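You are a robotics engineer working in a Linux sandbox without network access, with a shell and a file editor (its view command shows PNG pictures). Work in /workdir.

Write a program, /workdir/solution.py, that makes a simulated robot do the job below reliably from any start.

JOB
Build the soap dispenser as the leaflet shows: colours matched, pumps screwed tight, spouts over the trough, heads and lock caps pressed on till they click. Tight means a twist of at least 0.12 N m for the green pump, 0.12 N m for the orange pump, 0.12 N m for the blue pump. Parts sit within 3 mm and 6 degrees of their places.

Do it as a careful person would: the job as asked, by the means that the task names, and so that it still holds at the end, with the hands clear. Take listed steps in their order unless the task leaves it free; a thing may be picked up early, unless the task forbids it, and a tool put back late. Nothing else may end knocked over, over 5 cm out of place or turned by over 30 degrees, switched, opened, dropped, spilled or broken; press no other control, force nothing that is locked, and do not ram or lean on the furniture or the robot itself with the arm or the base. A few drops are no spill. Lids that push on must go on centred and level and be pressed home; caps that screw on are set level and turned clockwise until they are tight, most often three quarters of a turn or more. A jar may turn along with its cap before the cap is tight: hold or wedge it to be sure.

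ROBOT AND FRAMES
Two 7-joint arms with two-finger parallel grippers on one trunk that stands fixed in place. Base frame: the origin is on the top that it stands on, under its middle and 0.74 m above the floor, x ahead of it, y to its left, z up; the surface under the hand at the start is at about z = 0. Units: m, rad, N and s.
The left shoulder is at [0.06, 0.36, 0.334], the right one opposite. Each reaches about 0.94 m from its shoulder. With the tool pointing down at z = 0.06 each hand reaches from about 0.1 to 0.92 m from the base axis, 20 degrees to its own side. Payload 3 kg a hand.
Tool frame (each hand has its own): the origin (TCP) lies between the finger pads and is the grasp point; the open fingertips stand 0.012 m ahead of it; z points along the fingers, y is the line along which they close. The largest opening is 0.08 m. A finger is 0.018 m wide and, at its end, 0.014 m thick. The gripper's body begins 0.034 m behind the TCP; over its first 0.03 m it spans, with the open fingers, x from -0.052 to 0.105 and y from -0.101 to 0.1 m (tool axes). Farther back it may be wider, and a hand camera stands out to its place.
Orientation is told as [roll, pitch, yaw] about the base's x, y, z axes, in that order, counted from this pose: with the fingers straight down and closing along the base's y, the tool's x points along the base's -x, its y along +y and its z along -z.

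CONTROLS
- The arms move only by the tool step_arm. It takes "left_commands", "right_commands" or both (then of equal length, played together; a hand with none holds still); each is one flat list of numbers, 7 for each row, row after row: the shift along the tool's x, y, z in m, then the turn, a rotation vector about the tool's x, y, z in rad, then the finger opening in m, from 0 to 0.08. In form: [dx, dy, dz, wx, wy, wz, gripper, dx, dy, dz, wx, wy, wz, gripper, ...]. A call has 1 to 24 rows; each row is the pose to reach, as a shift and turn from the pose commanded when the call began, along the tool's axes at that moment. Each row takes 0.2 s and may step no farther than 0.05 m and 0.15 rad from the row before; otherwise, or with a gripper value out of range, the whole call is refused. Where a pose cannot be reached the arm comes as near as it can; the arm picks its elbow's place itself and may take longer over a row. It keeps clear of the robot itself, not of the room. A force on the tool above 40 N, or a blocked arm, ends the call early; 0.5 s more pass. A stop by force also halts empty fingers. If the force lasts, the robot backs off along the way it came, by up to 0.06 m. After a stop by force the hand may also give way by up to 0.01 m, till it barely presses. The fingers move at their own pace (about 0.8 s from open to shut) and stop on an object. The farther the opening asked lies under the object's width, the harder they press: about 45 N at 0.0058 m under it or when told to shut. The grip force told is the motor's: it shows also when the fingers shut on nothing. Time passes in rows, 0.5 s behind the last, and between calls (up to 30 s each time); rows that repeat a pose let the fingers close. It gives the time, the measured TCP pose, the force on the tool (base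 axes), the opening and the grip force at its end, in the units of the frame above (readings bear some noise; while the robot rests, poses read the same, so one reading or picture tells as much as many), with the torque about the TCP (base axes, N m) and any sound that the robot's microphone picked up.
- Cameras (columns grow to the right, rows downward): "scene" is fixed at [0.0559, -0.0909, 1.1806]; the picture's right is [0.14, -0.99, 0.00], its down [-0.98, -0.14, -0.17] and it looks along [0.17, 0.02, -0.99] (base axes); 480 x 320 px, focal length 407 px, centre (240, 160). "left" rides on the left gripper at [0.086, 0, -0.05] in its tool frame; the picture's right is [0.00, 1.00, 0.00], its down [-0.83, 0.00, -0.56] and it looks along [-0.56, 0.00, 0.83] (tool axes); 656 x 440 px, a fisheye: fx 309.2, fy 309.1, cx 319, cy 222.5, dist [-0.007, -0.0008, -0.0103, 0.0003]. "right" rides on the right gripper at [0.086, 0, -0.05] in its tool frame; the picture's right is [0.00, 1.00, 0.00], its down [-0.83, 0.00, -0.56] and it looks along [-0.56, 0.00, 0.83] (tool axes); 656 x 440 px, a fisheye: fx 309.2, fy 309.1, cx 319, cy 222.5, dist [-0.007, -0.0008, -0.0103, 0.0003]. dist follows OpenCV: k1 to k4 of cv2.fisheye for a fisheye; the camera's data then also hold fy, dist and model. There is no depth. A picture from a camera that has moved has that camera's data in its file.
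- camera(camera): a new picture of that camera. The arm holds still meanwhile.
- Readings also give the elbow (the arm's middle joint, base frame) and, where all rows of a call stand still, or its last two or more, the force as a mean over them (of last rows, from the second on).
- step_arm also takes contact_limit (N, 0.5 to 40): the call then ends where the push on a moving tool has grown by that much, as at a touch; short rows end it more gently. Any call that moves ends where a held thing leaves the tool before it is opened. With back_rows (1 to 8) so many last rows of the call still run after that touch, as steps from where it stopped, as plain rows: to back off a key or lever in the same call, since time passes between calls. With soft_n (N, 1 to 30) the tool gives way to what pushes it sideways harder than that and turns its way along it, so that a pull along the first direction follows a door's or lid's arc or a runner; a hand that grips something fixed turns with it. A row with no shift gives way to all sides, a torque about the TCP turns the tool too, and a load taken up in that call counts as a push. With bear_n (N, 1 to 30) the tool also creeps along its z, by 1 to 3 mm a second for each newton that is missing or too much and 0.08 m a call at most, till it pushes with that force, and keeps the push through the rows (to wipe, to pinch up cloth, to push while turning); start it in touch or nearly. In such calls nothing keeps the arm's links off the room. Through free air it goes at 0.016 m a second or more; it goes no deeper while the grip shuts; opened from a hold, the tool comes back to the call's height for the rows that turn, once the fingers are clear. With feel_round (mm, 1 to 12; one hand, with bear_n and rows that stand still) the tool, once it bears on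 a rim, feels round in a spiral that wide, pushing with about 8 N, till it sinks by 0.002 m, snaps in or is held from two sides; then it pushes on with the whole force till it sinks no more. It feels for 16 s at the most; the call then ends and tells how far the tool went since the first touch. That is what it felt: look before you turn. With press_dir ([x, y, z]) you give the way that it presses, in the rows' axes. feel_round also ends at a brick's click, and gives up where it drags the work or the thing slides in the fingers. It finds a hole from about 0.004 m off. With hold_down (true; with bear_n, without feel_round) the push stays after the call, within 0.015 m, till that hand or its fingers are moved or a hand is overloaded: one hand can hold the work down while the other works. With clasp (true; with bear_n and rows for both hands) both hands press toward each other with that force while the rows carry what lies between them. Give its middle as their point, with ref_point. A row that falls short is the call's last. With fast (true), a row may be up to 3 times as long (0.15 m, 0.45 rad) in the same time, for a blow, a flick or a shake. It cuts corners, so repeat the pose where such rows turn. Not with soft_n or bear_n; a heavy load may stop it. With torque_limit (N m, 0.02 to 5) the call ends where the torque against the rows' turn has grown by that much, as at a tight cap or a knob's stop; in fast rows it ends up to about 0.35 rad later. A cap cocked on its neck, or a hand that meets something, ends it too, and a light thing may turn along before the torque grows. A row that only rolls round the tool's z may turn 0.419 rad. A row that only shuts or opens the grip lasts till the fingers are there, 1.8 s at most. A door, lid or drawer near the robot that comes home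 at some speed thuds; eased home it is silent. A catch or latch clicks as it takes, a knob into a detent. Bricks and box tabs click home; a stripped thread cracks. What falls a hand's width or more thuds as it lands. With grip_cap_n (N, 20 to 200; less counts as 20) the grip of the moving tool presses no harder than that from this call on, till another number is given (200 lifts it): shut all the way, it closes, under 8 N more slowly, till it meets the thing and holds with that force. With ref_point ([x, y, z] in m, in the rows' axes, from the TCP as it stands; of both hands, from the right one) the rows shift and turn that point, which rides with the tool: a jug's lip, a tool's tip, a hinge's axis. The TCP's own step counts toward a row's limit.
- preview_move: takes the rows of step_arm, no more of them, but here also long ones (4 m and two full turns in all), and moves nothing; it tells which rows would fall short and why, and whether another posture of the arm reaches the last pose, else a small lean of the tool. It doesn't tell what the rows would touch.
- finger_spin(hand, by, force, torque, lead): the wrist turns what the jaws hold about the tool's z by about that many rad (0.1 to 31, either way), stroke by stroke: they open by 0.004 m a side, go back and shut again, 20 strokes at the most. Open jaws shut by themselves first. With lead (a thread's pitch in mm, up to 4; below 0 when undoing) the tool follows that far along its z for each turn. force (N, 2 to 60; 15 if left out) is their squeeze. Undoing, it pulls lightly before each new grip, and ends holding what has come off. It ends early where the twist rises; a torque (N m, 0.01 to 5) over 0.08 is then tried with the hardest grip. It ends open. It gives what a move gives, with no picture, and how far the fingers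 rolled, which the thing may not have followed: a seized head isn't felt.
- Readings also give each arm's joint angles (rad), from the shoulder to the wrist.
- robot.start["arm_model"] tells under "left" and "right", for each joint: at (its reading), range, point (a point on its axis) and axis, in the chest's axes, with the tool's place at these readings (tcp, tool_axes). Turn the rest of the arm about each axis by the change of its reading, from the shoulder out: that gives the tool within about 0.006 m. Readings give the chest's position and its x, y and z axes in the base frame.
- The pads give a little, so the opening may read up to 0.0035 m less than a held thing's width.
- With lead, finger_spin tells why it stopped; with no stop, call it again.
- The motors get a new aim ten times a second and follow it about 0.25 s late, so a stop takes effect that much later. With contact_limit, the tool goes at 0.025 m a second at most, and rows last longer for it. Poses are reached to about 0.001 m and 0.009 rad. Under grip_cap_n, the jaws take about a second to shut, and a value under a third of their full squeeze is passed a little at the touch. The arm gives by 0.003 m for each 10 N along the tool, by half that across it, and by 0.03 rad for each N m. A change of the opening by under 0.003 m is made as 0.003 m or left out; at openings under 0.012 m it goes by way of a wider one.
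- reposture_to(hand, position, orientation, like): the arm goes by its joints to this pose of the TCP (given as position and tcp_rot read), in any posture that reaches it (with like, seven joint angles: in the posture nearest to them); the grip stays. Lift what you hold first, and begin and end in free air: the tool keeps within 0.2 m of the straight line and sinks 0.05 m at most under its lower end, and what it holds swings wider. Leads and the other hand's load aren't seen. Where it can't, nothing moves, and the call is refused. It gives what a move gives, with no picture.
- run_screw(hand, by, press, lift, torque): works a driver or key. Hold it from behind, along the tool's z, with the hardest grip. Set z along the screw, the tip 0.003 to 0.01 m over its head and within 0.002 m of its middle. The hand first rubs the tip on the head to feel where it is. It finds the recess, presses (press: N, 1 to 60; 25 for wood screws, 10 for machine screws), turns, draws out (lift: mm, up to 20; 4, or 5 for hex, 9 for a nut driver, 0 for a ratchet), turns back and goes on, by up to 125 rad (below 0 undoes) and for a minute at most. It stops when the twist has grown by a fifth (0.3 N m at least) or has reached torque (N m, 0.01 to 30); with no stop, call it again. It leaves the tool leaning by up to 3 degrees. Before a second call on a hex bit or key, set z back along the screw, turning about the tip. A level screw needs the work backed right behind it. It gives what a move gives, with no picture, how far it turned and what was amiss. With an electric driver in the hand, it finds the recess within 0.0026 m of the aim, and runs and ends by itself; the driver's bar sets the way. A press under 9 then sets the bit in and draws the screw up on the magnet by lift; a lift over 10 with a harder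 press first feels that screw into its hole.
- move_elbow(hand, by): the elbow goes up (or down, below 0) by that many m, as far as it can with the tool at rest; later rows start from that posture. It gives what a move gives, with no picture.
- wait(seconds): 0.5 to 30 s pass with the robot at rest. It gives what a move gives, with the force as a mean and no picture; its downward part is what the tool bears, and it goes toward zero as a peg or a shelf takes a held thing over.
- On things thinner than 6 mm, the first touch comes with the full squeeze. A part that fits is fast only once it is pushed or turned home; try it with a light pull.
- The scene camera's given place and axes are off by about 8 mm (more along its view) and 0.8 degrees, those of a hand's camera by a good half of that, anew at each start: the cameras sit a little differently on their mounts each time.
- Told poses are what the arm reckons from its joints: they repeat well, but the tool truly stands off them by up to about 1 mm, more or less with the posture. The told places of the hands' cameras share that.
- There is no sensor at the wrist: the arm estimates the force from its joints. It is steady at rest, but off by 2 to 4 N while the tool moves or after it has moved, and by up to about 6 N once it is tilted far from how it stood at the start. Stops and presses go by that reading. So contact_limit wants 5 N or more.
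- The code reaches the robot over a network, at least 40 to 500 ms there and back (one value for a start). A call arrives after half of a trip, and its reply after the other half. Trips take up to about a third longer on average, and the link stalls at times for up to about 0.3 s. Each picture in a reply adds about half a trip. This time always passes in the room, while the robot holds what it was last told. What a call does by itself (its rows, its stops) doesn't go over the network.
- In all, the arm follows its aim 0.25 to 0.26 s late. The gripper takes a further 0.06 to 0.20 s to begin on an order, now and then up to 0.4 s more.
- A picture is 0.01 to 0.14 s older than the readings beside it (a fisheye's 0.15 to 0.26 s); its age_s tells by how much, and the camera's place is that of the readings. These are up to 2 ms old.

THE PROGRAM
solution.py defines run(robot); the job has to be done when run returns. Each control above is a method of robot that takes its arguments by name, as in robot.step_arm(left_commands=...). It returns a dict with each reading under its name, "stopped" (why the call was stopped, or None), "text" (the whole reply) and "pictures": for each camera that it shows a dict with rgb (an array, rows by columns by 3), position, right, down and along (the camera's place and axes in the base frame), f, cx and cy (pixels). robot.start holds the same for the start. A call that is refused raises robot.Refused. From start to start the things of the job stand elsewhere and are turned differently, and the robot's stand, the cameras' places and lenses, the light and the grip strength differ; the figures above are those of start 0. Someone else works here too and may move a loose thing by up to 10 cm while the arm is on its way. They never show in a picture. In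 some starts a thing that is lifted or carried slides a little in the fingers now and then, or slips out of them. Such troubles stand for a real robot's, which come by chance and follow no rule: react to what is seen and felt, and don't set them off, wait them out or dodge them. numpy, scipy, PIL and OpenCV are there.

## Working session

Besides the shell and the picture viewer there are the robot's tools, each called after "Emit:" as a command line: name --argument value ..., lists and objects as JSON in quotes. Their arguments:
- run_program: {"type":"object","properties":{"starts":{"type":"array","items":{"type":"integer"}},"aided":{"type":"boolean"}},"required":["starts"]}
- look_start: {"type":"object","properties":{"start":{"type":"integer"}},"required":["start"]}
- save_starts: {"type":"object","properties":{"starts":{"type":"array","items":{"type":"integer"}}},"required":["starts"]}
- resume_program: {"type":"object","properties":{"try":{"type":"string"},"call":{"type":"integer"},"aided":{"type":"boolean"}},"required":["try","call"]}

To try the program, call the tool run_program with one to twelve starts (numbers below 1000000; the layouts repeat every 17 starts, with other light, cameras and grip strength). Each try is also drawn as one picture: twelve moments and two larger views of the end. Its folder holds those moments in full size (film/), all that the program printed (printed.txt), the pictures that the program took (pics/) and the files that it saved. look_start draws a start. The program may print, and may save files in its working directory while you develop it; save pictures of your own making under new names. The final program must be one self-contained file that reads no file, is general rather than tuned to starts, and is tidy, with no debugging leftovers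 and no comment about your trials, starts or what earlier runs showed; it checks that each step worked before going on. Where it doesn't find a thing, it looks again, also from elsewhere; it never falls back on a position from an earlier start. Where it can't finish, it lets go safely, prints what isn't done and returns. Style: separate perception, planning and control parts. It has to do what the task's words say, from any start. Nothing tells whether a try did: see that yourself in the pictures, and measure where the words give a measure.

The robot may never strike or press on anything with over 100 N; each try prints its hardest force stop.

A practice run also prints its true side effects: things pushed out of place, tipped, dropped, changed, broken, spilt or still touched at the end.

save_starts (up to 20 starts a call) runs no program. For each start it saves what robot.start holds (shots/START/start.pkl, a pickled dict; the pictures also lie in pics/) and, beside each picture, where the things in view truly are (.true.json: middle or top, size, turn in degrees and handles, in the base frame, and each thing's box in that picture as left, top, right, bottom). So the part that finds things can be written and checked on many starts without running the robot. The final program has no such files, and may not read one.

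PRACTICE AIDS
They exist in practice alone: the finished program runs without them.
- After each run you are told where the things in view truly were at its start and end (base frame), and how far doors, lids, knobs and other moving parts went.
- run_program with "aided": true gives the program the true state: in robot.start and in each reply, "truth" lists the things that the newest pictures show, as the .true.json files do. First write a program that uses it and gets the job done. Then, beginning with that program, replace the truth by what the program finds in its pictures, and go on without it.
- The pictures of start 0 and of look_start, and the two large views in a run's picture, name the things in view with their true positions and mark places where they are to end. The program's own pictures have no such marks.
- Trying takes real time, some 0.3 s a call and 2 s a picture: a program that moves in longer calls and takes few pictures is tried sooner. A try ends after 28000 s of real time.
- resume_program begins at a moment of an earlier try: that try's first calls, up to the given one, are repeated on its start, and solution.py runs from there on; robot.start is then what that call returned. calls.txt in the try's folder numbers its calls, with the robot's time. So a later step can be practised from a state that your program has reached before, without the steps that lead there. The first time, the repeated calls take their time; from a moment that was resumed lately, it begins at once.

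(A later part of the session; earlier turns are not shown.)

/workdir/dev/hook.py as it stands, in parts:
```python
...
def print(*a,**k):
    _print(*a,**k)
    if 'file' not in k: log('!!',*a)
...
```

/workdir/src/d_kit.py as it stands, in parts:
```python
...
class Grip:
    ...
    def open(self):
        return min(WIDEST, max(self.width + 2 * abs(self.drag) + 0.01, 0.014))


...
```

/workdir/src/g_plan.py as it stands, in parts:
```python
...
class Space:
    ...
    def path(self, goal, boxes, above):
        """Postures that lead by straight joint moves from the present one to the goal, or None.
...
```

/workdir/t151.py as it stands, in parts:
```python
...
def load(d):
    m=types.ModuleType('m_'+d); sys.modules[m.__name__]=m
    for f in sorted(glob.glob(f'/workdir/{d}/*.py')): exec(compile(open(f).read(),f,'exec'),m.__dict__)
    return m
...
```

```bash
cd /workdir && sed -n 330,520p src/f_find.py; sed -n 1,96p src/i_scout.py
```

```text
def sits(world, part, place):
    """Whether a part at the place is in its seat, if not yet pressed or screwed home."""
    goal = raised(world.goal(part, place), part.kind.proud / 2)
    corners = part.kind.shape.outline.corners()[0]
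    off = apply(place, corners) - apply(goal, corners)
    return math.hypot(*off.mean(0)[:2]) < 3 * MM and np.abs(off[:, 2]).max() < part.kind.proud / 2 + 2.8 * MM


def over(fixture, place):
    """Whether the place is on or in the fixture, or within a few millimetres of it."""
    return fixture.kind.shape.outline.at(fixture.pose).gaps_to_points(place[None, :3, 3]).min() < 5 * MM


def carrier_of(world, part):
    """The fixture on which a part rests, if any."""
    if world.stand.pose is not None and sits(world, part, part.pose):
        return world.stand
    carrier = {PLATE: world.holder, PUMP: world.rack, HEAD: world.board, BAR: world.cradle}.get(part.kind)
    if carrier and carrier.pose is not None and part.pose[2, 3] > 4 * MM:
        return carrier if over(carrier, part.pose) else None
    return None


def locate(world, views):
    """Finds all that is not seated: first what has stayed in place, then the rest, big things first.

    Returns the things about which the views leave doubt.
    """
    if world.leaflet.pose is not None:
        world.leaflet.pose = fit_leaflet(world, world.leaflet.pose, views)
    survey, doubtful = survey_of(world, views), []

    def accept(thing, found):
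        world.move(thing, right_way_up(thing, found.pose, survey.nearest(found.pose), survey.known))
        survey.know([thing] + survey.seated * (thing is world.stand))

    things = [thing for kind in (STAND, BAR, BOTTLE, PUMP, TROUGH, RACK, HOLDER, BOARD, PLATE, HEAD, CAP)
              for thing in world.of_kind(kind) if not thing.seated and not thing.in_hand]
    for thing in things:
        found = None if thing.pose is None or thing.askew else stays(world, survey, thing)
        if found and found.support > thing.kind.sure + 0.1:
            accept(thing, found)
    for thing in sorted((thing for thing in things if thing not in survey.known), key=lambda thing: thing.askew):
        found = find_again(world, survey, thing)
        if found is None or found.support < thing.kind.sure:
            doubtful.append(thing)
        if found:
            accept(thing, found)
    bar = world.part(BAR)
    if bar.loose and not bar.askew and bar.pose[2, 3] > 6 * MM:
        world.cradle.pose = planar(*bar.pose[:2, 3], 0, yaw_of(bar.pose))
    for part in world.parts:
        if part.loose:
            part.on = None if part in doubtful else carrier_of(world, part)
            if part.seated:
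                part.pose, part.askew = world.goal(part, part.pose), False
    return doubtful


def relocate_stand(world, views):
    """Finds the stand near its last known place. Tells whether the views leave no doubt."""
    survey = survey_of(world, views).window(world.stand.pose[:3, 3], 0.28)
    survey.know(world.besides(world.stand, world.leaflet, *world.seated))
    found = find_again(world, survey, world.stand)
    sure = found.support > STAND.sure + 0.1 * (distance(found.pose, world.stand.pose) > 5 * MM)
    if sure:
        world.move(world.stand, found.pose)
    return sure


# ======================================================================================
# Perception: close looks while at work
# ======================================================================================

def believable(thing, found):
    """Whether a fit shows the thing where it was expected. Chance gives less support to a fit with many points."""
    return found.support > thing.clarity * (min(LIKELY, thing.kind.sure - 0.05) - 0.08 * (found.count > 1000))


def confirm(world, thing, views, shift, just_seen=False):
    """Corrects the pose of a thing that may be off by some millimetres. Tells whether the views show it there.

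    For a thing that has just been seen there, it is enough that they do not speak against it.
    """
    riders = world.seated if thing is world.stand else []
    found = fit_resting(thing, thing.pose, views, shift, world.besides(thing, *riders), riders)
    there = believable(thing, found) and distance(found.pose, thing.pose) < 10 * MM
    if there:
        world.move(thing, found.pose)
    return there or just_seen and (found.count < 60 or found.support > 0.75 * LIKELY)


def sighted(world, thing, views):
    """Like confirm, for a thing that was last seen from afar."""
    return confirm(world, thing, views, 3) and confirm(world, thing, views, 1)


def fit_head(world, head, views):
    """A head rests level, nods on its spout or leans where it fell. Gives its pose and whether it is tilted."""
    def fitted(rest, askew):
        place = planar(*head.pose[:2, 3], 0, yaw_of(head.pose)) @ rest
        for some, shift in ((views[:1], 3), (views[:1], 1), (views, 1)):
            found = fit_resting(replace(head, askew=askew), place, some, shift, scenery)
            place = found.pose
        return found

    scenery = world.besides(head)
    boarded = not head.handled or world.board.pose is None or over(world.board, head.pose)
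    rests = (UPRIGHT, ON_THE_BOARD) if boarded else (UPRIGHT,)
    level = max((fitted(rest, False) for rest in rests), key=lambda found: found.support)
    tilted = [fitted(NODDING, True)] + ([fit_resting(head, head.pose, views, 1, scenery)] if head.askew else [])
    tilted = max(tilted, key=lambda found: found.support)
    margin = 0 if head.askew and head.handled else 0.1
    return (tilted.pose, True) if tilted.support > level.support + margin else (level.pose, False)


def fit_slotted(world, plate, views):
    """A plate stands in its slot of the holder or leans against one side of it. Gives its pose and whether it leans."""
    slot = min((world.holder.pose @ slot for slot in HOLDER_SLOTS), key=lambda slot: distance(slot, plate.pose))
    fits = [fit(plate, slot @ pose(turn=(lean, 0, 0)), views, spread(1.5, 0.7, 0.5, 2, 0.3, 1.5), world.besides(plate))
            for lean in (0, 0.25, -0.25)]
    place = max(fits, key=lambda found: found.support).pose
    return (place, True) if tilt_of(place) > 0.12 else (plate.pose, plate.askew)


def examine(world, part, views):
    """Settles how a part lies that is about to be taken. Tells whether it is still there in the last of the views."""
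    scenery = world.besides(part)
    before, now = (fit_resting(part, part.pose, [view], 1, scenery).support for view in views[-2:])
    if now < part.clarity * max(LIKELY / 2, 0.42 * before):
        return False
    if part.kind is HEAD and tilt_of(part.pose) < 0.6:
        part.pose, part.askew = fit_head(world, part, views)
    if part.on is world.holder:
        part.pose, part.askew = fit_slotted(world, part, views)
    if part.kind is not CAP:    # from close by, its top mirrors the dark hand
        part.pose = right_way_up(part, part.pose, views, scenery)
    return confirm(world, part, views, 1)


def fit_in_hand(world, part, held, view):
    """The part's pose in the tool's frame: about where it was, unless the view clearly shows that it has slid."""
    pivot = upright(view.tool @ planar(yaw=math.pi / 2)) @ planar(yaw=math.pi / 2)
    place, give, blur = view.tool @ held, spread(*part.kind.give), spread(0.5, 0.4, 0.4, 0.4, 0.6, 0.6)
    steady, slid = (fit(part, place, [view], play, world.things, pivot) for play in (blur, np.maximum(blur, give)))
    scan = EdgeScan(part, steady.pose, view, world.things, 2)
    moves = np.sum(scan.pull * (apply(slid.pose @ inverse(steady.pose), scan.points) - scan.points), 1)
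    found = slid if slid.support > steady.support + 0.11 and np.sum(np.abs(moves) > 3) > 2 else steady
    move = inverse(pivot) @ found.pose @ inverse(place) @ pivot
    move = pose(*np.split(np.r_[move[:3, 3], turn_of(move)] * (give > 0), 2))
    return replace(found, pose=inverse(view.tool) @ pivot @ move @ inverse(pivot) @ place)


def beside_stand(world, view, part):
    """The view, corrected so that it shows the stand just where it is thought to be."""
    stand, riders, view = world.stand, [rider for rider in world.seated if rider is not part], copy.copy(view)
    play = spread(1.5, 1.5, 1, 0.3, 0.3, 0.6)
    found = fit(stand, stand.pose, [view], play, world.besides(stand, *riders), riders=riders)
    view.tool = stand.pose @ inverse(found.pose) @ view.tool
    return view


def fit_in_seat(world, part, views):
    """The pose of a part that is in its seat or caught a little over it, or None if the views do not show it there."""
    views, proud, options = [beside_stand(world, view, part) for view in views], part.kind.proud / MM, []
    for rise in [proud / 2] if proud or part.kind is BOTTLE else [0, 2.5, 5]:
        tilts = np.degrees((0.8 + rise / 2) * MM / levers(part))
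        play = spread(0.7, 0.7, 2.5 if proud else 0.5, *tilts[:2], 5 if part.kind is HEAD else 0.3)
        found = fit(part, raised(part.pose, rise * MM), views, play, world.besides(part))
        options.append((found.support - 0.01 * rise, found))
    found = max(options, key=lambda option: option[0])[1]
    return found.pose if believable(part, found) else None


def lean_in_slot(world, plate, views):
    """How far a seated plate leans, told by where the views show its top edge: a stripe of bright colour."""
    leans, colour = np.radians(np.arange(-12, 13)), 1e-9
    top = MM * np.stack(np.meshgrid(np.arange(-18, 19, 3), (-1, 0, 1), 32.3), -1).reshape(-1, 3)
    points = np.vstack([apply(world.goal(plate, plate.pose) @ pose(turn=(lean, 0, 0)), top) for lean in leans])
    for view in (beside_stand(world, view, plate) for view in views):
        pixels = view.project(points)
        shown = (view.within(pixels) & ~view.hidden(points, world.besides(plate))).reshape(len(leans), -1).all(0)
        colour += np.ptp(view.image.at(pixels), axis=1).reshape(len(leans), -1) @ shown
    return np.average(leans, weights=np.maximum(colour - 0.85 * colour.max(), 0))


def turn_in_seat(world, part, views):
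    """How a seated plate leans or a head is swivelled, as a turn about the seat's axes; None if it is not seen."""
    place = fit_in_seat(world, part, views)
    if place is not None and part.kind is PLATE:
        return np.array([lean_in_slot(world, part, views), 0, 0])
# ======================================================================================
# The job: getting to know the room and the things
# ======================================================================================

# Grids of points over which the table is searched, one after another: their x, and their y from the stand's.
SWEEPS = (((0.13, 0.42), (-0.39, -0.13, 0.13, 0.39)), ((0.02, 0.28, 0.55), (-0.52, -0.26, 0, 0.26, 0.52)),
          ((0.15, 0.4), (-0.65, -0.2, 0.2, 0.65)))


class Scout:
    """Takes the pictures that tell where the room and the things are."""

    def __init__(self, world, crew):
        self.world, self.crew = world, crew

    def views_from(self, stations):
        views = []
        for name, posture in stations:
            try:
                views.append(self.crew.bring(name, posture).look())
            except Blocked as trouble:
                print(f"a view is left out: {trouble}")
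        return views

    def views_of(self, point, distances, count, hands=None, unlike=(), past=()):
        taken = [view.pose for view in unlike]
        return self.views_from(vantages(self.world, hands or self.crew, point, distances, count, taken, past))

    def overview(self):
        return self.views_from([(name, posture) for name in HANDS for posture in (PEER, PARK)])

    def learn_room(self):
        """Raises the hands and finds the table, the walls and the leaflet from above."""
        world = self.world
        ahead, left = np.max([hand.pose[:2, 3] for hand in self.crew], 0) + 0.13
        world.room = Boxes.joined([blanket(0.28, beyond=0.42), walls(max(0.75, ahead), max(0.5, left))])
        for hand in self.crew:
            hand.move(raised(hand.aim, 0.1))
        self.crew.park()
        views = self.overview()
        for hand in self.crew:
            hand.camera.table_tint = table_tint([view for view in views if view.camera is hand.camera])
        world.table = Survey(views).table()
        world.leaflet.pose = find_leaflet(world, views)
        if world.leaflet.pose is not None:
            world.room = walls(*world.table[1])
        return views

    def calibrate(self, views):
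        """Learns how each camera truly sits on its hand, from views all round the stand."""
        world = self.world
        for hand in self.crew:
            best = 0.5
            for _ in range(3):
                for _, place in survey_of(world, views).matches(world.stand, np.eye(4), 1):
                    around = self.views_of(place[:3, 3] + (0, 0, 0.02), (0.27, 0.35), 8, [hand])
                    trials = [calibrate(world.stand, place @ planar(yaw=twin), around, [world.leaflet])
                              for twin in STAND.twins if around]
                    best, hand.camera.mount = max([(best, hand.camera.mount), *trials], key=lambda trial: trial[0])
                if best > 0.65:
                    break
                views = self.overview()

    def survey(self, recalibrate=False):
        """Finds everything anew. Looks closer at what has fallen or is in doubt, and elsewhere for what is missing."""
        world, views = self.world, [hand.look() for hand in self.crew] + self.overview()
        if world.stand.pose is None:
            world.stand.pose = getattr(survey_of(world, views).find(world.stand), "pose", None)
        middle = np.mean(world.table, 0)[1] if world.stand.pose is None else world.stand.pose[1, 3]
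        unsure = [part for part in world.parts if part.askew]
        for tries, (xs, ys) in enumerate(SWEEPS):
            sought = {thing: thing.pose for thing in unsure if thing.pose is not None}
            if not tries or len(sought) < len(unsure):
                views += self.sweep(xs, middle + np.array(ys))
            for thing, place in sought.items():
                thing.askew |= tries > 1 and thing in world.parts
                views += self.views_of(place[:3, 3], (0.22, 0.28, 0.35), 4 if thing.askew else 2)
            doubtful = locate(world, views)
            if recalibrate and not tries:
                marks = [thing for thing in world.besides(*doubtful) if thing.kind not in (LEAFLET, CRADLE, PLATE, CAP)]
                Adjustment(marks, views, world.besides(*marks)).refine()
                doubtful = locate(world, views)
            strayed = [thing for thing, place in sought.items() if thing.askew and distance(thing.pose, place) > 0.05]
            unsure = doubtful + [thing for thing in strayed if thing not in doubtful]
            if not unsure:
                break

    def seek_stand(self, hand):
        """Looks for the stand round its last known place. Tells whether it was found."""
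        views = self.views_of(self.world.stand.pose[:3, 3], (0.3, 0.38), 3, [hand])
        return bool(views) and relocate_stand(self.world, views)

    def sweep(self, xs, ys):
        points = [(x, y, 0) for x in xs for y in ys]
        stations = [station for point in points for station in vantages(self.world, self.crew, point, (0.35,), 1)]
        return self.views_from(sorted(stations, key=lambda station: (station[0], station[1][0])))
```

```bash
cd /workdir && grep -E '^(== |!!|locate)' runs/051_start137/log.txt | cut -c1-150 | head -70; python - <<'EOF'
from lib import *
for r in ('051_start137','051_start154'):
    for f in sorted(glob.glob(f'runs/{r}/locate*.pkl'))[:3]:
        d=pickle.load(open(f,'rb')); T=d['after']['things']
        print(f,[None if T[6+k][0] is None else (T[6+k][0][:3,3]*1000).round().tolist() for k in (8,9)])
EOF
```

```text
locate 1 14 doubt ['orange bottle', 'green pump'] moved ['leaflet[479.7 320.8 2.7|49.7 -44.6 -75.5]']
locate 2 14 doubt ['orange bottle'] moved []
locate 3 16 doubt [] moved []
== t=209.0 cpu=84 take lock bar right grip#0 0.0+0.4+0.3 RELAY [540.0 -177.5 0.0|0.0 0.0 45.0]
== t=264.0 cpu=143 take green name plate left grip#5 0.9+2.0+0.4 RELAY [500.0 662.5 0.0|0.0 0.0 180.0]
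== t=351.5 cpu=284 take green name plate left grip#-1 2.3+0.1+2.4 
!! green name plate: the left arm finds no free path
== t=411.9 recover False
!! a view is left out: the left arm finds no free path
== t=480.6 cpu=321 take orange name plate left grip#43 3.2+0.8+0.5 
== t=541.1 cpu=348 take blue name plate left grip#7 1.2+0.5+0.6 RELAY [540.0 662.5 0.0|0.0 0.0 180.0]
== t=613.3 cpu=362 take blue name plate left grip#2 0.3+0.2+2.1 
!! blue name plate: the left arm finds no free path
== t=656.8 recover False
== t=727.1 cpu=393 take trough left grip#37 1.3+0.3+2.2 
== t=813.1 cpu=401 take green bottle left grip#1 0.3+1.5+2.2 
== t=888.6 cpu=409 take orange bottle left grip#5 0.9+0.3+2.4 
== t=957.0 cpu=415 take blue bottle left grip#6 0.9+0.2+1.0 
== t=1020.3 cpu=420 take lock bar right grip#9 0.8+0.3+0.2 
== t=1082.8 cpu=428 take lock cap left grip#1 0.3+0.2+1.4 
== t=1136.2 cpu=432 take lock cap right grip#5 0.9+0.6+0.2 
== t=1194.0 cpu=437 take green pump right grip#2 0.3+0.3+0.3 
!! green pump: the green pump is not seen where it should be
== t=1206.9 recover False
locate 4 14 doubt [] moved []
== t=1257.8 cpu=446 take green pump right grip#2 0.3+0.2+0.3 
== t=1321.6 screw green pump
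== t=1432.5 cpu=451 take orange pump right grip#0 0.0+0.1+0.2 
== t=1472.2 screw orange pump
== t=1573.7 cpu=456 take blue pump right grip#0 0.0+0.2+0.1 
== t=1613.5 screw blue pump
== t=1718.5 cpu=464 take green pump head left grip#10 0.3+3.8+1.8 
== t=1773.9 cpu=470 take orange pump head right grip#0 0.0+0.4+0.3 
== t=1832.1 cpu=473 take blue pump head right grip#0 0.0+0.1+0.1 
!! the dispenser is built
runs/051_start137/locate1.pkl [[398.0, 455.0, 0.0], [276.0, 134.0, 0.0]]
runs/051_start137/locate2.pkl [[397.0, 455.0, 0.0], [275.0, 134.0, 0.0]]
runs/051_start137/locate3.pkl [[397.0, 455.0, 0.0], [275.0, 134.0, 0.0]]
runs/051_start154/locate1.pkl [[398.0, 455.0, 0.0], [275.0, 134.0, 0.0]]
runs/051_start154/locate2.pkl [[398.0, 454.0, 0.0], [275.0, 133.0, 0.0]]
runs/051_start154/locate3.pkl [[288.0, 412.0, 99.0], [289.0, 186.0, 99.0]]
```

```bash
cd /workdir && awk '$2>1560 && $2<1800' runs/050_start137/calls.txt | awk '{printf "%s:%s:%s ", $1,$2,substr($4,1,3)} END{print ""}'; cat runs/050_start137/pics/011_left.json; sed -n 60,140p lib.py | cut -c1-200
```

```text
887:1561.4:rep 888:1562.5:wai 889:1562.5:cam 890:1564.9:rep 891:1567.2:rep 892:1570.0:rep 893:1571.1:wai 894:1571.2:cam 895:1573.1:rep 896:1575.0:rep 897:1576.0:wai 898:1576.1:cam 899:1579.1:rep 900:1581.2:rep 901:1582.3:wai 902:1582.4:cam 903:1585.7:rep 904:1586.8:wai 905:1586.8:cam 906:1592.5:wai 907:1592.6:cam 908:1593.7:wai 909:1593.8:cam 910:1595.8:rep 911:1597.7:rep 912:1598.8:rep 913:1599.9:wai 914:1599.9:cam 915:1601.1:rep 916:1602.2:wai 917:1602.2:cam 918:1604.1:rep 919:1605.2:wai 920:1605.2:cam 921:1606.6:rep 922:1607.6:wai 923:1607.7:cam 924:1610.8:rep 925:1611.9:wai 926:1611.9:cam 927:1614.3:rep 928:1615.9:rep 929:1617.0:wai 930:1617.1:cam 931:1618.6:rep 932:1620.9:rep 933:1622.0:wai 934:1622.0:cam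 935:1624.0:rep 936:1626.6:rep 937:1627.6:wai 938:1627.7:cam 939:1630.2:rep 940:1631.3:wai 941:1631.4:cam 942:1633.8:rep 943:1636.2:rep 944:1638.4:rep 945:1639.5:wai 946:1639.5:cam 947:1643.0:rep 948:1644.1:wai 949:1644.1:cam 950:1646.6:rep 951:1648.9:rep 952:1650.0:wai 953:1650.1:cam 954:1655.3:wai 955:1655.3:cam 956:1656.5:wai 957:1656.5:cam 958:1658.5:rep 959:1660.9:rep 960:1662.8:rep 961:1663.9:wai 962:1663.9:cam 963:1665.1:rep 964:1666.2:wai 965:1666.2:cam 966:1668.1:rep 967:1669.2:wai 968:1669.3:cam 969:1670.6:rep 970:1671.6:wai 971:1671.7:cam 972:1674.0:rep 973:1675.0:wai 974:1675.1:cam 975:1677.7:rep 976:1678.8:wai 977:1678.8:cam 978:1681.2:rep 979:1683.6:rep 980:1684.6:wai 981:1684.7:cam 982:1687.4:rep 983:1688.4:wai 984:1688.5:cam 985:1691.1:rep 986:1693.0:rep 987:1694.0:wai 988:1694.1:cam 989:1695.9:rep 990:1697.7:rep 991:1699.8:rep 992:1700.8:wai 993:1700.9:cam 994:1703.5:rep 995:1704.5:wai 996:1704.6:cam 997:1707.5:rep 998:1708.5:wai 999:1708.6:cam 1000:1724.1:wai 1001:1724.2:cam 1002:1725.3:wai 1003:1725.4:cam 1004:1727.3:rep 1005:1729.8:rep 1006:1730.9:rep 1007:1732.0:wai 1008:1732.0:cam 1009:1733.2:rep 1010:1734.2:wai 1011:1734.3:cam 1012:1736.2:rep 1013:1737.3:wai 1014:1737.4:cam 1015:1738.5:rep 1016:1739.6:wai 1017:1739.7:cam 1018:1742.1:rep 1019:1743.2:wai 1020:1743.2:cam 1021:1745.2:rep 1022:1746.2:wai 1023:1746.3:cam 1024:1748.5:rep 1025:1749.5:wai 1026:1749.6:cam 1027:1751.5:rep 1028:1753.3:rep 1029:1754.3:wai 1030:1754.4:cam 1031:1756.8:rep 1032:1757.8:wai 1033:1757.9:cam 1034:1759.7:rep 1035:1761.5:rep 1036:1764.3:rep 1037:1765.3:wai 1038:1765.4:cam 1039:1768.0:rep 1040:1769.1:wai 1041:1769.2:cam 1042:1771.5:rep 1043:1773.8:rep 1044:1774.8:wai 1045:1774.9:cam 1046:1795.8:wai 1047:1795.8:cam 1048:1797.0:wai 1049:1797.0:cam 1050:1799.3:rep 
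    for k in d.get('in_hand',[]): w.parts[k].in_hand=True
    return w
def mkviews(L):
    cams={}; V=[]
    for d in L:
        v=View(d['pic'],d['tool'],d.get('opening',0.08),cams.setdefault(d['hand'],Camera(d['mount'],d['tint'])),d['balls']); v.rgb=d['pic']['rgb']; v.side=d['hand']; V.append(v)
    return V
def wdict(w): return dict(table=w.table,things=[(t.pose,None if t.on is None else w.fixtures.index(t.on)) for t in w.fixtures+w.parts])
Ls=pickle.load(open('/workdir/layouts.pkl','rb'))
def err(i,t):
    o=[]
    if t.pose is None: return (999,0)
    for k,c,P in Ls[i%17]:
        if k==t.kind.name and c==t.colour:
            D=inverse(P)@t.pose; o.append((np.linalg.norm(D[:3,3])*1000,0 if t.kind.turns==ROUND else np.degrees(wrap(yaw_of(D),2*math.pi/t.kind.turns))))
    return min(o) if o else (-1,0)
def errs(i,w): return ' '.join(f'{t}!{e[0]:.0f}/{e[1]:.0f}' for t in w.fixtures+w.parts for e in[err(i,t)] if e[0]>2.5 or abs(e[1])>2.5)
def found(i): return set_world(World(),pickle.load(open(f'/workdir/found{i}.pkl','rb')))
BGR={'green':(60,160,60),'orange':(0,130,255),'blue':(220,100,30),'wood':(120,170,200),'grey':(110,110,110)}
def topmap(w,label='',extra=(),sc=480,x=(-0.1,0.85),y=(-0.7,0.85)):
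    im=np.full((int((x[1]-x[0])*sc),int((y[1]-y[0])*sc),3),255,np.uint8)
    def px(P): return np.c_[(y[1]-P[:,1])*sc,(x[1]-P[:,0])*sc]
    def draw(B,col,fill=True):
        for c in B.corners():
            h=cv2.convexHull((px(c)*16).astype(np.int32))
            cv2.fillConvexPoly(im,h,col,cv2.LINE_AA,4) if fill else cv2.polylines(im,[h],True,col,1,cv2.LINE_AA,4)
    draw(w.room,(220,220,220)); draw(ROBOT_FITTINGS,(200,200,200))
    for s in(-1,1): cv2.circle(im,tuple(px(np.array([[0.06,0.36*s]]))[0].astype(int)),int(0.07*sc),(150,150,150),1)
    for t in w.things: draw(t.hull,BGR[t.tint] if t.kind not in(BAR,TROUGH,CAP) else (200,0,200),t.kind is not LEAFLET and t.kind is not STAND)
    for B,col in extra: draw(B,col,False)
    cv2.putText(im,label,(3,16),0,0.6,(0,0,0)); return im
def sheet(ims,cols=2,name='pics/a.png'):
    ims=list(ims)
    while len(ims)%cols: ims.append(ims[0]*0)
    cv2.imwrite(name,np.vstack([np.hstack(ims[i:i+cols]) for i in range(0,len(ims),cols)]))
def orthoview(v,c,half,z,px=500):
    g=np.linspace(half,-half,px); P=np.stack([c[0]+g[:,None]+0*g,c[1]+g[None,:]+0*g[:,None],z+0*g[:,None]+0*g],-1)
    im=cv2.remap(v.rgb,v.project(P).astype(np.float32),None,cv2.INTER_CUBIC); im=(255*(im/255.)**0.8).astype(np.uint8)[...,::-1].copy()
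    for a in np.arange(-1,1,0.05):
        for ax in (0,1):
            k=int(round((c[ax]+half-a)/(2*half)*(px-1)))
            if 0<=k<px:
                s=im[k] if ax==0 else im[:,k]; s[::6]=(0,255,255)
                cv2.putText(im,f'{a*1000:.0f}',(0,k) if ax==0 else (k,10),0,0.35,(0,255,255))
    return im
def wire(v,B,im,col=(0,255,255),sc=1):
    for c in B.corners():
        for i in range(8):
            for b in (1,2,4):
                if not i&b:
                    P=np.linspace(c[i],c[i|b],40); ok=apply(inverse(v.pose),P)[:,2]>0.01; u=v.project(P)[ok]*sc
                    if len(u)>1: cv2.polylines(im,[(u*16).astype(np.int32)],False,col,1,cv2.LINE_AA,4)
    return im
def bright(v,sc=1): return cv2.resize((255*(v.rgb/255.)**0.7).astype(np.uint8)[...,::-1],None,fx=sc,fy=sc,interpolation=cv2.INTER_CUBIC)

def lv(run,n):
    """a logged view and the world at that time"""
    d=pickle.load(open(f'{run}/v{n}.pkl','rb')); w=set_world(World(),d['world'])
    for k in d['world'].get('in_hand',[]): w.parts[k].in_hand=True
    load=d['load'] and w.parts[d['load'][0]].kind.shape.hull.at(d['load'][1])
    if os.path.exists(f'{run}/mounts.pkl'): d['mount']=pickle.load(open(f'{run}/mounts.pkl','rb'))[d['hand']]
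    v=View(d['pic'],d['tool'],d['opening'],Camera(d['mount'],d['tint']),d['balls'],load); v.truth=d.get('truth'); v.rgb=d['pic']['rgb']; v.side=d['hand']; v.load=d['load']; v.n=n
    return v,w
def crop(v,point,half=60,size=400,label='',draw=()):
    c=v.project(np.array([point]))[0]; sc=size/(2*half)
    M=np.array([[-sc,0,size/2+sc*c[0]],[0,-sc,size/2+sc*c[1]]])
    im=cv2.warpAffine(v.rgb,M,(size,size),flags=cv2.INTER_CUBIC); im=(255*(im/255.)**0.7).astype(np.uint8)[...,::-1].copy()
    for pts,col in draw:
        for q in v.project(pts)@M[:,:2].T+M[:,2]: cv2.circle(im,(int(q[0]*16),int(q[1]*16)),12,col,-1,cv2.LINE_AA,4)
    cv2.putText(im,label,(3,14),0,0.5,(0,255,255)); return imcat: runs/050_start137/pics/011_left.json: No such file or directory
```

```bash
cd /workdir && awk '$2>1380 && $2<1562' runs/050_start137/calls.txt | awk '{printf "%s:%s:%s ", $1,$2,substr($4,1,3)} END{print ""}'; cat runs/050_start137/pics/889_*.json; echo; ls runs/050_start137/pics | grep png | sort -n | awk -F_ '$1>800 && $1<890' | tr '\n' ' '
```

```text
756:1380.4:rep 757:1383.0:rep 758:1385.7:rep 759:1386.7:wai 760:1386.8:cam 761:1393.4:rep 762:1395.3:rep 763:1397.2:rep 764:1398.3:wai 765:1398.3:cam 766:1399.8:ste 767:1404.3:ste 768:1405.3:wai 769:1405.4:cam 770:1407.7:ste 771:1408.7:ste 772:1409.8:ste 773:1411.8:ste 774:1414.1:rep 775:1416.0:rep 776:1418.6:rep 777:1419.7:wai 778:1419.8:cam 779:1422.9:ste 780:1424.0:wai 781:1424.1:cam 782:1425.1:ste 783:1427.4:ste 784:1428.9:ste 785:1430.5:ste 786:1432.1:ste 787:1433.6:ste 788:1435.5:ste 789:1436.7:ste 790:1437.7:wai 791:1437.8:cam 792:1438.8:ste 793:1440.2:ste 794:1441.4:wai 795:1441.5:cam 796:1442.6:wai 797:1442.7:cam 798:1444.6:rep 799:1446.5:rep 800:1447.6:rep 801:1448.7:wai 802:1448.7:cam 803:1449.9:rep 804:1451.0:wai 805:1451.0:cam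 806:1452.2:rep 807:1453.3:wai 808:1453.3:cam 809:1454.5:rep 810:1455.5:wai 811:1455.6:cam 812:1458.2:rep 813:1459.2:wai 814:1459.3:cam 815:1461.1:rep 816:1462.2:wai 817:1462.2:cam 818:1464.2:rep 819:1465.2:wai 820:1465.3:cam 821:1467.2:rep 822:1469.0:rep 823:1470.0:wai 824:1470.1:cam 825:1472.3:rep 826:1473.4:wai 827:1473.4:cam 828:1475.5:rep 829:1477.5:rep 830:1479.6:rep 831:1480.7:wai 832:1480.7:cam 833:1482.7:rep 834:1483.7:wai 835:1483.8:cam 836:1486.9:rep 837:1487.9:wai 838:1488.0:cam 839:1490.6:rep 840:1492.4:rep 841:1494.6:rep 842:1495.7:wai 843:1495.8:cam 844:1497.7:rep 845:1499.6:rep 846:1500.7:wai 847:1500.7:cam 848:1502.8:rep 849:1504.7:rep 850:1507.4:rep 851:1509.9:rep 852:1512.4:rep 853:1513.5:wai 854:1513.5:cam 855:1516.4:rep 856:1519.2:rep 857:1520.3:wai 858:1520.3:cam 859:1530.7:wai 860:1530.8:cam 861:1531.9:wai 862:1532.0:cam 863:1535.1:rep 864:1537.7:rep 865:1538.8:rep 866:1539.9:wai 867:1540.0:cam 868:1541.1:rep 869:1542.2:wai 870:1542.3:cam 871:1543.4:rep 872:1544.5:wai 873:1544.5:cam 874:1545.7:rep 875:1546.8:wai 876:1546.8:cam 877:1549.2:rep 878:1550.3:wai 879:1550.3:cam 880:1552.1:rep 881:1553.2:wai 882:1553.3:cam 883:1555.1:rep 884:1557.6:rep 885:1558.7:wai 886:1558.8:cam 887:1561.4:rep 

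805_right.png 810_right.png 815_right.png 820_right.png 824_right.png 834_right.png 837_right.png 847_right.png 851_left.png 853_right.png 858_left.png 861_left.png 864_right.png 867_right.png 870_left.png 873_left.png 876_left.png 880_left.png 883_left.png 888_right.png cat: 'runs/050_start137/pics/889_*.json': No such file or directory
```

```bash
cd /workdir && ls runs/050_start137/pics | grep png | sort -n | awk -F_ '$1>760 && $1<860' | tr '\n' ' '; python - <<'EOF'
import glob,json,cv2,numpy as np,os
F=sorted(glob.glob('runs/050_start137/pics/*.png'),key=lambda f:int(os.path.basename(f).split('_')[0]))
for f in F:
    n=int(os.path.basename(f).split('_')[0])
    if 760<n<900:
        d=json.load(open(f[:-3]+'json')); print(n,os.path.basename(f)[4:5],np.round(d['position'],3),end=' | ')
print(d)
EOF
```

```text
766_left.png 770_left.png 776_right.png 780_right.png 789_right.png 792_right.png 795_right.png 805_right.png 810_right.png 815_right.png 820_right.png 824_right.png 834_right.png 837_right.png 847_right.png 851_left.png 853_right.png 858_left.png 766 l [0.302 0.091 0.22 ] | 770 l [0.288 0.237 0.264] | 776 r [ 0.48  -0.239  0.198] | 780 r [ 0.479 -0.238  0.113] | 789 r [0.288 0.215 0.222] | 792 r [0.348 0.214 0.222] | 795 r [0.288 0.214 0.18 ] | 805 r [0.287 0.214 0.221] | 810 r [0.306 0.414 0.254] | 815 r [0.286 0.303 0.291] | 820 r [0.292 0.138 0.244] | 824 r [0.291 0.139 0.151] | 834 r [0.28  0.427 0.257] | 837 r [0.268 0.447 0.222] | 847 r [0.279 0.426 0.234] | 851 l [0.295 0.36  0.705] | 853 r [0.279 0.426 0.234] | 858 l [0.31  0.36  0.631] | 861 l [0.295 0.36  0.706] | 864 r [ 0.31  -0.36   0.632] | 867 r [ 0.295 -0.36   0.706] | 870 l [0.423 0.171 0.344] | 873 l [0.419 0.433 0.344] | 876 l [0.418 0.691 0.343] | 880 l [0.128 0.431 0.344] | 883 l [0.127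 0.688 0.343] | 888 r [ 0.417 -0.091  0.348] | 891 r [ 0.126 -0.09   0.348] | 894 r [0.296 0.059 0.286] | {'position': [0.296, 0.0591, 0.2856], 'right': [-0.543, -0.8397, -0.0031], 'down': [-0.6955, 0.4478, 0.5619], 'along': [-0.4705, 0.3073, -0.8272], 'f': 309.2, 'cx': 319.0, 'cy': 222.5, 'fy': 309.1, 'dist': [-0.007, -0.0008, -0.0103, 0.0003], 'model': 'fisheye', 'age_s': 0.211}
```

```bash
cd /workdir && python - <<'EOF'
import cv2,numpy as np
ims=[]
for n in (820,824,834,837,847,853):
    im=cv2.imread(f'runs/050_start137/pics/{n}_right.png'); im=(255*(im/255.)**0.7).astype(np.uint8)[::-1,::-1]
    im=im[20:330,130:530]; im=cv2.resize(im,None,fx=1.3,fy=1.3,interpolation=cv2.INTER_CUBIC); cv2.putText(im,str(n),(3,16),0,0.6,(0,255,255)); ims.append(im)
cv2.imwrite('pics/a.png',np.vstack([np.hstack(ims[:3]),np.hstack(ims[3:])]))
EOF
```

```text
(no output)
```

View /workdir/pics/a.png

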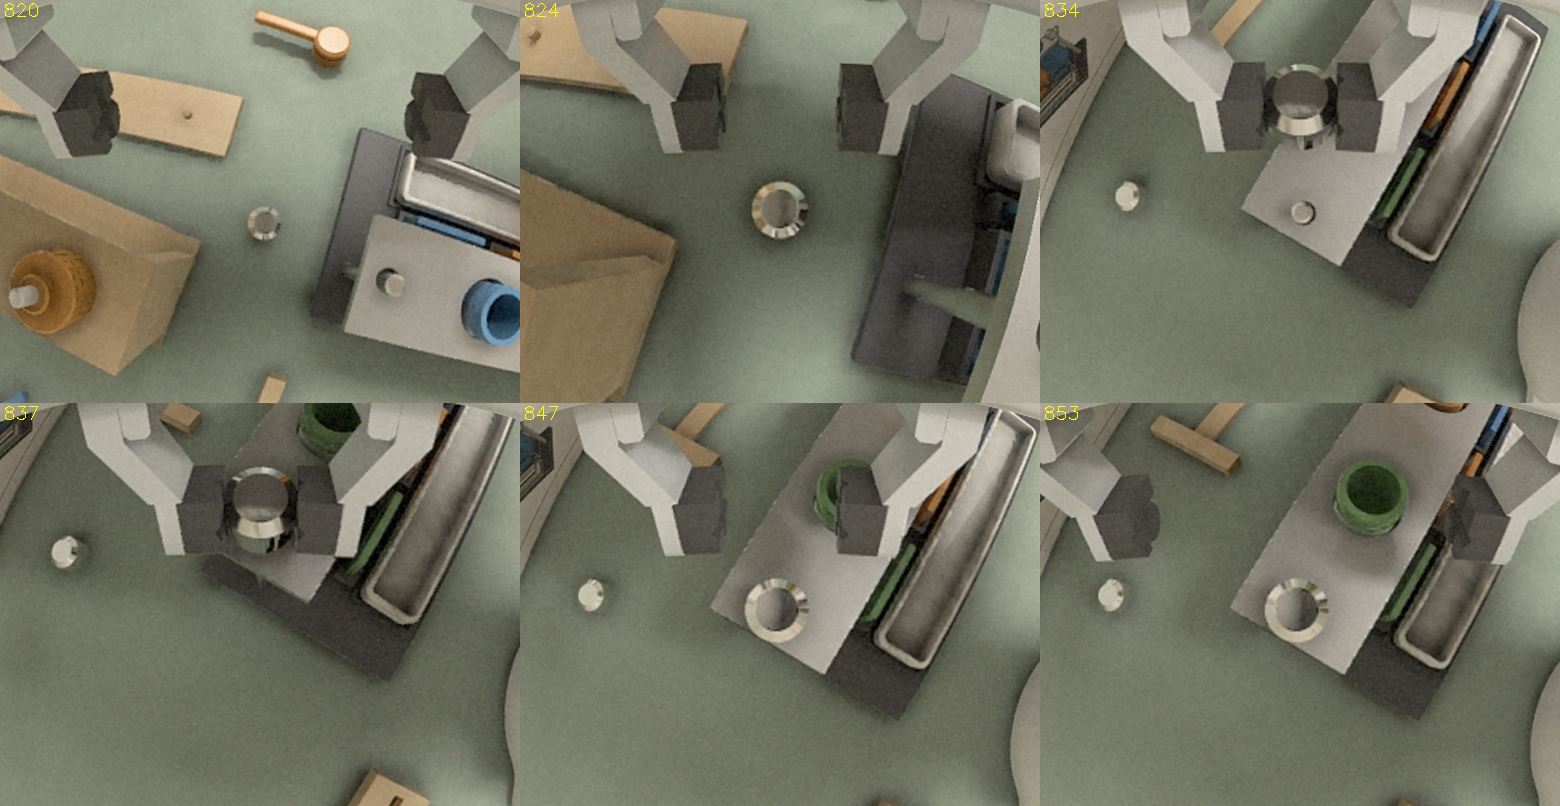

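```bash
cd /workdir && sed -n 288,385p src/j_job.py; sed -n 40,135p src/e_view.py; sed -n 196,275p src/e_view.py
```

```text
        tool[:2, 3] = self.find_seated(part, views)[:2, 3]
        hand.open_to(opening)
        hand.way_out = corrected(plan.tools, tool)
        return hand, tool, plan.sweep

    def tap_home(self, part):
        """Presses a cap or a head home with the shut fingertips, harder than a push with a set force can."""
        top = part.kind.shape.outline.bounds()[1][0, 2]
        hand, tool, _ = self.work_on(part, top + FINGER_AHEAD, 0, [0])
        hand.clicked = False
        hand.creep(raised(tool, -0.003))
        for depth in (0.007, 0.01, 0.013):
            if not hand.clicked:
                hand.move(raised(hand.pose, -depth), step=0.002)
        part.fast = hand.clicked or hand.pose[2, 3] < tool[2, 3] + part.kind.proud / 2
        hand.retreat()
        if not part.fast:
            raise Trouble("it does not click home")

    def screw(self, pump):
        """Turns the pump clockwise, stroke by stroke, till the twist is high and stays so."""
        opening = 0.042
        hand, tool, sweep = self.work_on(pump, 0.019, opening, [0.9, 0.6, 0.35])
        start, slack, tight = screwed(tool, -sweep), [], False
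        hand.move(raised(start, 0.04))
        try:
            for count in range(math.ceil(THREAD / sweep) + 2):
                if not (hand.move(start) if count else hand.creep(start)):
                    raise Trouble("something is in the way")
                hand.open_to(0)
                if not hand.spans(pump.kind.grips[0].width):
                    raise Trouble("the fingers missed it")
                tight = self.stroke(hand, 2 * sweep, slack, TIGHT if pump.turned + 2 * sweep > THREAD else 2 * TIGHT)
                pump.turned += angle_between(start, hand.pose)
                hand.open_to(opening)
                if tight:
                    break
        finally:
            hand.open_to(opening)
            hand.way_out = [raised(hand.aim, 0.06)]
        hand.retreat()
        if not tight:
            raise Trouble("it turns without getting tight")
        place = fit_in_seat(self.world, pump, [hand.look()]) if pump.turned < THREAD else None
        if place is not None and place[2, 3] > pump.seat[2, 3] + pump.kind.proud / 2:
            raise Trouble("it binds before it is down")
        pump.fast = True

    @staticmethod
    def stroke(hand, turn, slack, limit):
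        """Turns what the hand grips; where it resists, in small steps.

        Tells whether the twist passes the limit and stays up. Its readings without a load are gathered in slack.
        """
        def twist_after(step):
            hand.play([screwed(hand.aim, step)] * 2)
            return hand.torque[2] - np.mean(slack)

        start, twists = hand.aim, []
        slack.append(hand.torque[2])
        if hand.move(screwed(start, turn), torque_limit=0.2):
            slack.append(hand.torque[2])
        while len(twists) < 7 and angle_between(start, hand.aim) < turn - 0.05:
            twists.append(twist_after(0.07))
            if max(sum(twists[-count:]) / math.sqrt(count) for count in (1, 2, 3)) > limit:
                if twists[-1] > 1.5 * TIGHT or twist_after(0.03) + twist_after(0.03) > 1.3 * TIGHT:
                    return True
        return False

    def review(self):
        """What falls on the stand may leave a plate leaning in its slot."""
        plates = [plate for plate in self.world.of_kind(PLATE) if plate.seated and self.world.shaken]
        self.world.shaken = False
        for plate in plates:
            self.persist(self.true_up, plate)

    def true_up(self, part):
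        """Looks whether a plate stands upright, or a spout points over the trough, and turns the part till it does."""
        world = self.world
        for _ in range(4):
            self.install(part)
            top = apply(part.pose, (0, 0, part.kind.shape.outline.bounds()[1][0, 2]))
            views = self.scout.views_of(top, CLOSE, 2, past=world.besides(part))
            if not views or not sighted(world, world.stand, views):
                raise lost(world.stand)
            turn = turn_in_seat(world, part, views)
            if turn is None:
                part.misses += 1
                raise lost(part) if part.kind is PLATE and part.misses > 2 else Trouble("it is hard to make out")
            goal = world.goal(part, part.pose)
            part.awry = np.linalg.norm(turn) > AWRY
            part.pose = goal @ pose(turn=turn * part.awry)
            if not part.awry or not self.turn_back(part):
                return

    def turn_back(self, part):
        """Takes hold of a seated part and turns it into line. Tells whether a hand can get at it."""
        world, believed = self.world, part.pose
    mount: np.ndarray
    table_tint: np.ndarray


class View:
    """One picture of a hand camera, with the state of the robot and the boxes round its load at that moment."""

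    def __init__(self, picture, tool, opening, camera, balls, load=None):
        self.size = np.array(picture["rgb"].shape[1::-1])
        self.focal = np.array([picture["f"], picture.get("fy", picture["f"])])
        self.centre = np.array([picture["cx"], picture["cy"]])
        self.distortion = picture["dist"]
        self.tool, self.camera, self.balls = tool, camera, balls
        slit = max(opening, 0.0085)     # wide enough to see a thin load
        self.hand = Boxes.joined([fingers(slit).grown(1.5 * MM), PALM[:1]])
        loads = [load.grown(MM)] if load else []
        self.loaded_hand = Boxes.joined([fingers(opening).grown(1.5 * MM), PALM[:1], *loads])
        rgb = picture["rgb"].astype(np.float32) + 4
        self.image = Raster(cv2.GaussianBlur(16 * np.sqrt(rgb), (0, 0), 0.6))
        logs = np.log(cv2.GaussianBlur(rgb, (0, 0), 0.8))
        self.raw_tint = Raster(logs[..., ::2] - logs[..., 1:2])
        usual = cv2.medianBlur(cv2.cvtColor(picture["rgb"], cv2.COLOR_RGB2GRAY), 71)
        usual = np.log(np.maximum(usual, np.percentile(usual, 75), dtype=np.float32) + 4)
        self.glare = Raster(np.clip((logs[..., 1] - usual - 0.15) / 0.15, 0, 1))

    @property
    def pose(self):
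        return self.tool @ self.camera.mount

    def likeness(self, pixels, name):
        """From 0 to 1: how well the pixels agree with a colour. Glare washes out any colour."""
        agreement = likeness(self.raw_tint.at(pixels) - self.camera.table_tint, name)
        return np.maximum(agreement, 0.6 * self.glare.at(pixels))

    def pixels(self, rays):
        """Where directions in the camera's frame lie in the fisheye picture."""
        radius = np.hypot(rays[..., 0], rays[..., 1]) + 1e-12
        angle = np.arctan2(radius, rays[..., 2])
        bent = angle * np.polyval([*self.distortion[::-1], 1], np.minimum(angle, 1.3) ** 2)
        return rays[..., :2] * (bent / radius)[..., None] * self.focal + self.centre

    def project(self, points):
        return self.pixels(apply(inverse(self.pose), points))

    def within(self, pixels, border=4):
        return ((np.linalg.norm(pixels - self.centre, axis=-1) < 1.03 * self.focal[0] - border)
                & np.all((pixels > border) & (pixels < self.size - 1 - border), -1))

    def hidden(self, points, scenery=(), of_load=False):
        """Which points lie behind the robot or behind one of the things."""
        eye = self.pose[:3, 3]
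        rays, depth = unit(points - eye), np.linalg.norm(points - eye, axis=1)
        near, far, _ = (self.hand if of_load else self.loaded_hand).at(self.tool).depths(eye, rays)
        hidden = np.any((near < far) & (near > 0) & (near < depth), 0)
        centres, radii = self.balls[:, :3] - eye, self.balls[:, 3]
        along = rays @ centres.T
        through = np.sum(centres ** 2, 1) - along ** 2 < radii ** 2
        hidden |= np.any(through & (along > radii) & (along < depth[:, None]), 1)
        for thing in scenery:
            near, far, _ = thing.kind.shape.outline.at(thing.pose).depths(eye, rays)
            crossing = np.flatnonzero((near[0] < np.minimum(far[0], depth)) & ~hidden)
            if len(crossing):
                local = inverse(thing.pose)
                first = thing.kind.shape.cast(apply(local, eye), rays[crossing] @ local[:3, :3].T)[0]
                hidden[crossing] = first < depth[crossing] - 1.5 * MM
        return hidden

    def clear(self):
        """Mask of the pixels that show the room and not the robot or the rim of the lens."""
        pixels = 4.0 * np.stack(np.meshgrid(*map(np.arange, self.size // 4)), -1) + 1.5
        bent = (pixels - self.centre) / self.focal
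        angle = np.linalg.norm(bent, axis=-1, keepdims=True)
        rays = np.concatenate([unit(bent) * np.sin(angle), np.cos(angle)], -1)
        clear = self.within(pixels) & ~self.hidden(apply(self.pose, 3 * rays.reshape(-1, 3))).reshape(pixels.shape[:2])
        return Raster(cv2.resize(ndimage.binary_erosion(clear).astype(np.float32), tuple(self.size)))

    def classes(self):
        """Each clear pixel's share in each of the tints, from 0 to 255."""
        tints = self.raw_tint.values - self.camera.table_tint.astype(np.float32)
        shares = {name: likeness(tints, name) for name in TINTS}
        shares["glare"] = shares["table"] * self.glare.values
        shares["table"] -= shares["glare"]
        shares["known"] = np.zeros_like(shares["table"])
        shares = np.stack([shares[name] for name in CLASSES], -1)
        return (255 * self.clear.values[..., None] * shares / shares.sum(-1, keepdims=True)).astype(np.uint8)


class EdgeScan:
    """The picture's contrast across each visible edge point of a thing, over a range of pixels to both sides."""

    STEP = 0.5
    FAINT = 1.5

    def __init__(self, thing, place, view, scenery, reach):
        self.view = view


@dataclass
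class Fit:
    pose: np.ndarray
    support: float   # share of the visible edge points that lie on an edge of the pictures
    count: int       # number of visible edge points

    @property
    def weight(self):
        """The support, less where it rests on few points."""
        return self.support * self.count / (self.count + 70)

    @property
    def evidence(self):
        """How many more points agree than would by chance; for comparing ways of lying that show different edges."""
        return self.count * (self.support - 0.3)


def settle(scans, jacobian, move, drift, window):
    """Robust least squares for the move (in units of its spread) that lays the edges on those of the pictures."""
    cuts = np.cumsum([len(scan.points) for scan in scans])[:-1]
    found = [scan.peaks(expected, window) for scan, expected in zip(scans, np.split(jacobian @ move, cuts))]
    offsets, strength = (np.concatenate(column) for column in zip(*found))
    for _ in range(6):
        weights = strength / (1 + ((offsets - jacobian @ move) / (0.15 + 0.25 * window)) ** 2)
        weighted = jacobian.T * weights
        move = np.linalg.solve(weighted @ jacobian + np.eye(len(move)), weighted @ offsets - drift)
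    return move, (strength > 0.15) & (np.abs(offsets - jacobian @ move) < 0.9)


def search(scans, jacobians, reach):
    """The move (in units of its spread) with the most contrast under the edges: at random, then axis by axis."""
    def best_of(moves, blur):
        scores = sum(scan.score(jacobian @ moves, max(0.7, blur)) for scan, jacobian in zip(scans, jacobians))
        return moves[:, np.argmax(scores - 0.15 * np.sum(moves ** 2, 0))]

    trials = np.c_[np.zeros(6), np.random.default_rng(0).normal(size=(6, 1200))]
    move = best_of(trials, reach / 15)
    move = best_of(move[:, None] + 0.3 * trials, reach / 40)
    for axis in (0, 1, 2, 3, 4, 5) * 2:
        moves = np.tile(move[:, None], 122)
        moves[axis, 1:] = np.linspace(-3, 3, 121)
        move = best_of(moves, 0.7)
    return move


def support_of(agreed, pulls):
    """The share of edge points that agree, where those that fix the thing lengthwise count as much as those across."""
    weights = unit(pulls)[:, :2] ** 2
    shares = (agreed @ weights + 3 * agreed.mean()) / (weights.sum(0) + 3)
    return float(np.sqrt(shares.prod()))


def scan_group(thing, place, riders, views, scenery, reach):
    """Edge scans of a thing at the place and of the things that ride on it."""
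    group = [replace(thing, pose=place)]
    group += [replace(rider, pose=place @ inverse(thing.pose) @ rider.pose) for rider in riders]
    return [EdgeScan(member, member.pose, view, [other for other in [*scenery, *group] if other is not member], reach)
            for member in group for view in views]


def fit(thing, guess, views, play, scenery=(), pivot=None, riders=()):
    """Pose of a thing near the guess that best explains the views. The play is told in the pivot's frame."""
    pivot = guess if pivot is None else pivot
    drift, place = np.zeros(6), guess
    for stage, window in enumerate((2.0, 1.6, 1.1)):
        scans = scan_group(thing, place, riders, views, scenery, 4)
        jacobians = [scan.jacobian(pivot) * play for scan in scans]
        jacobian, move = np.vstack(jacobians), np.zeros(6)
        if len(jacobian) < 12:
            return Fit(guess, 0.0, 0)
        reach = min(60, 2.8 * np.linalg.norm(jacobian, axis=1).max())
        if stage == 0 and reach > 4:
            scans = scan_group(thing, place, riders, views, scenery, reach)
            move = search(scans, jacobians, reach)
        move, agreed = settle(scans, jacobian, move, drift, window)
        drift += move
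        place = pivot @ pose(*np.split(drift * play, 2)) @ inverse(pivot) @ guess
    return Fit(place, support_of(agreed, np.vstack([scan.pull for scan in scans]) @ pivot[:3, :3]), len(agreed))
```

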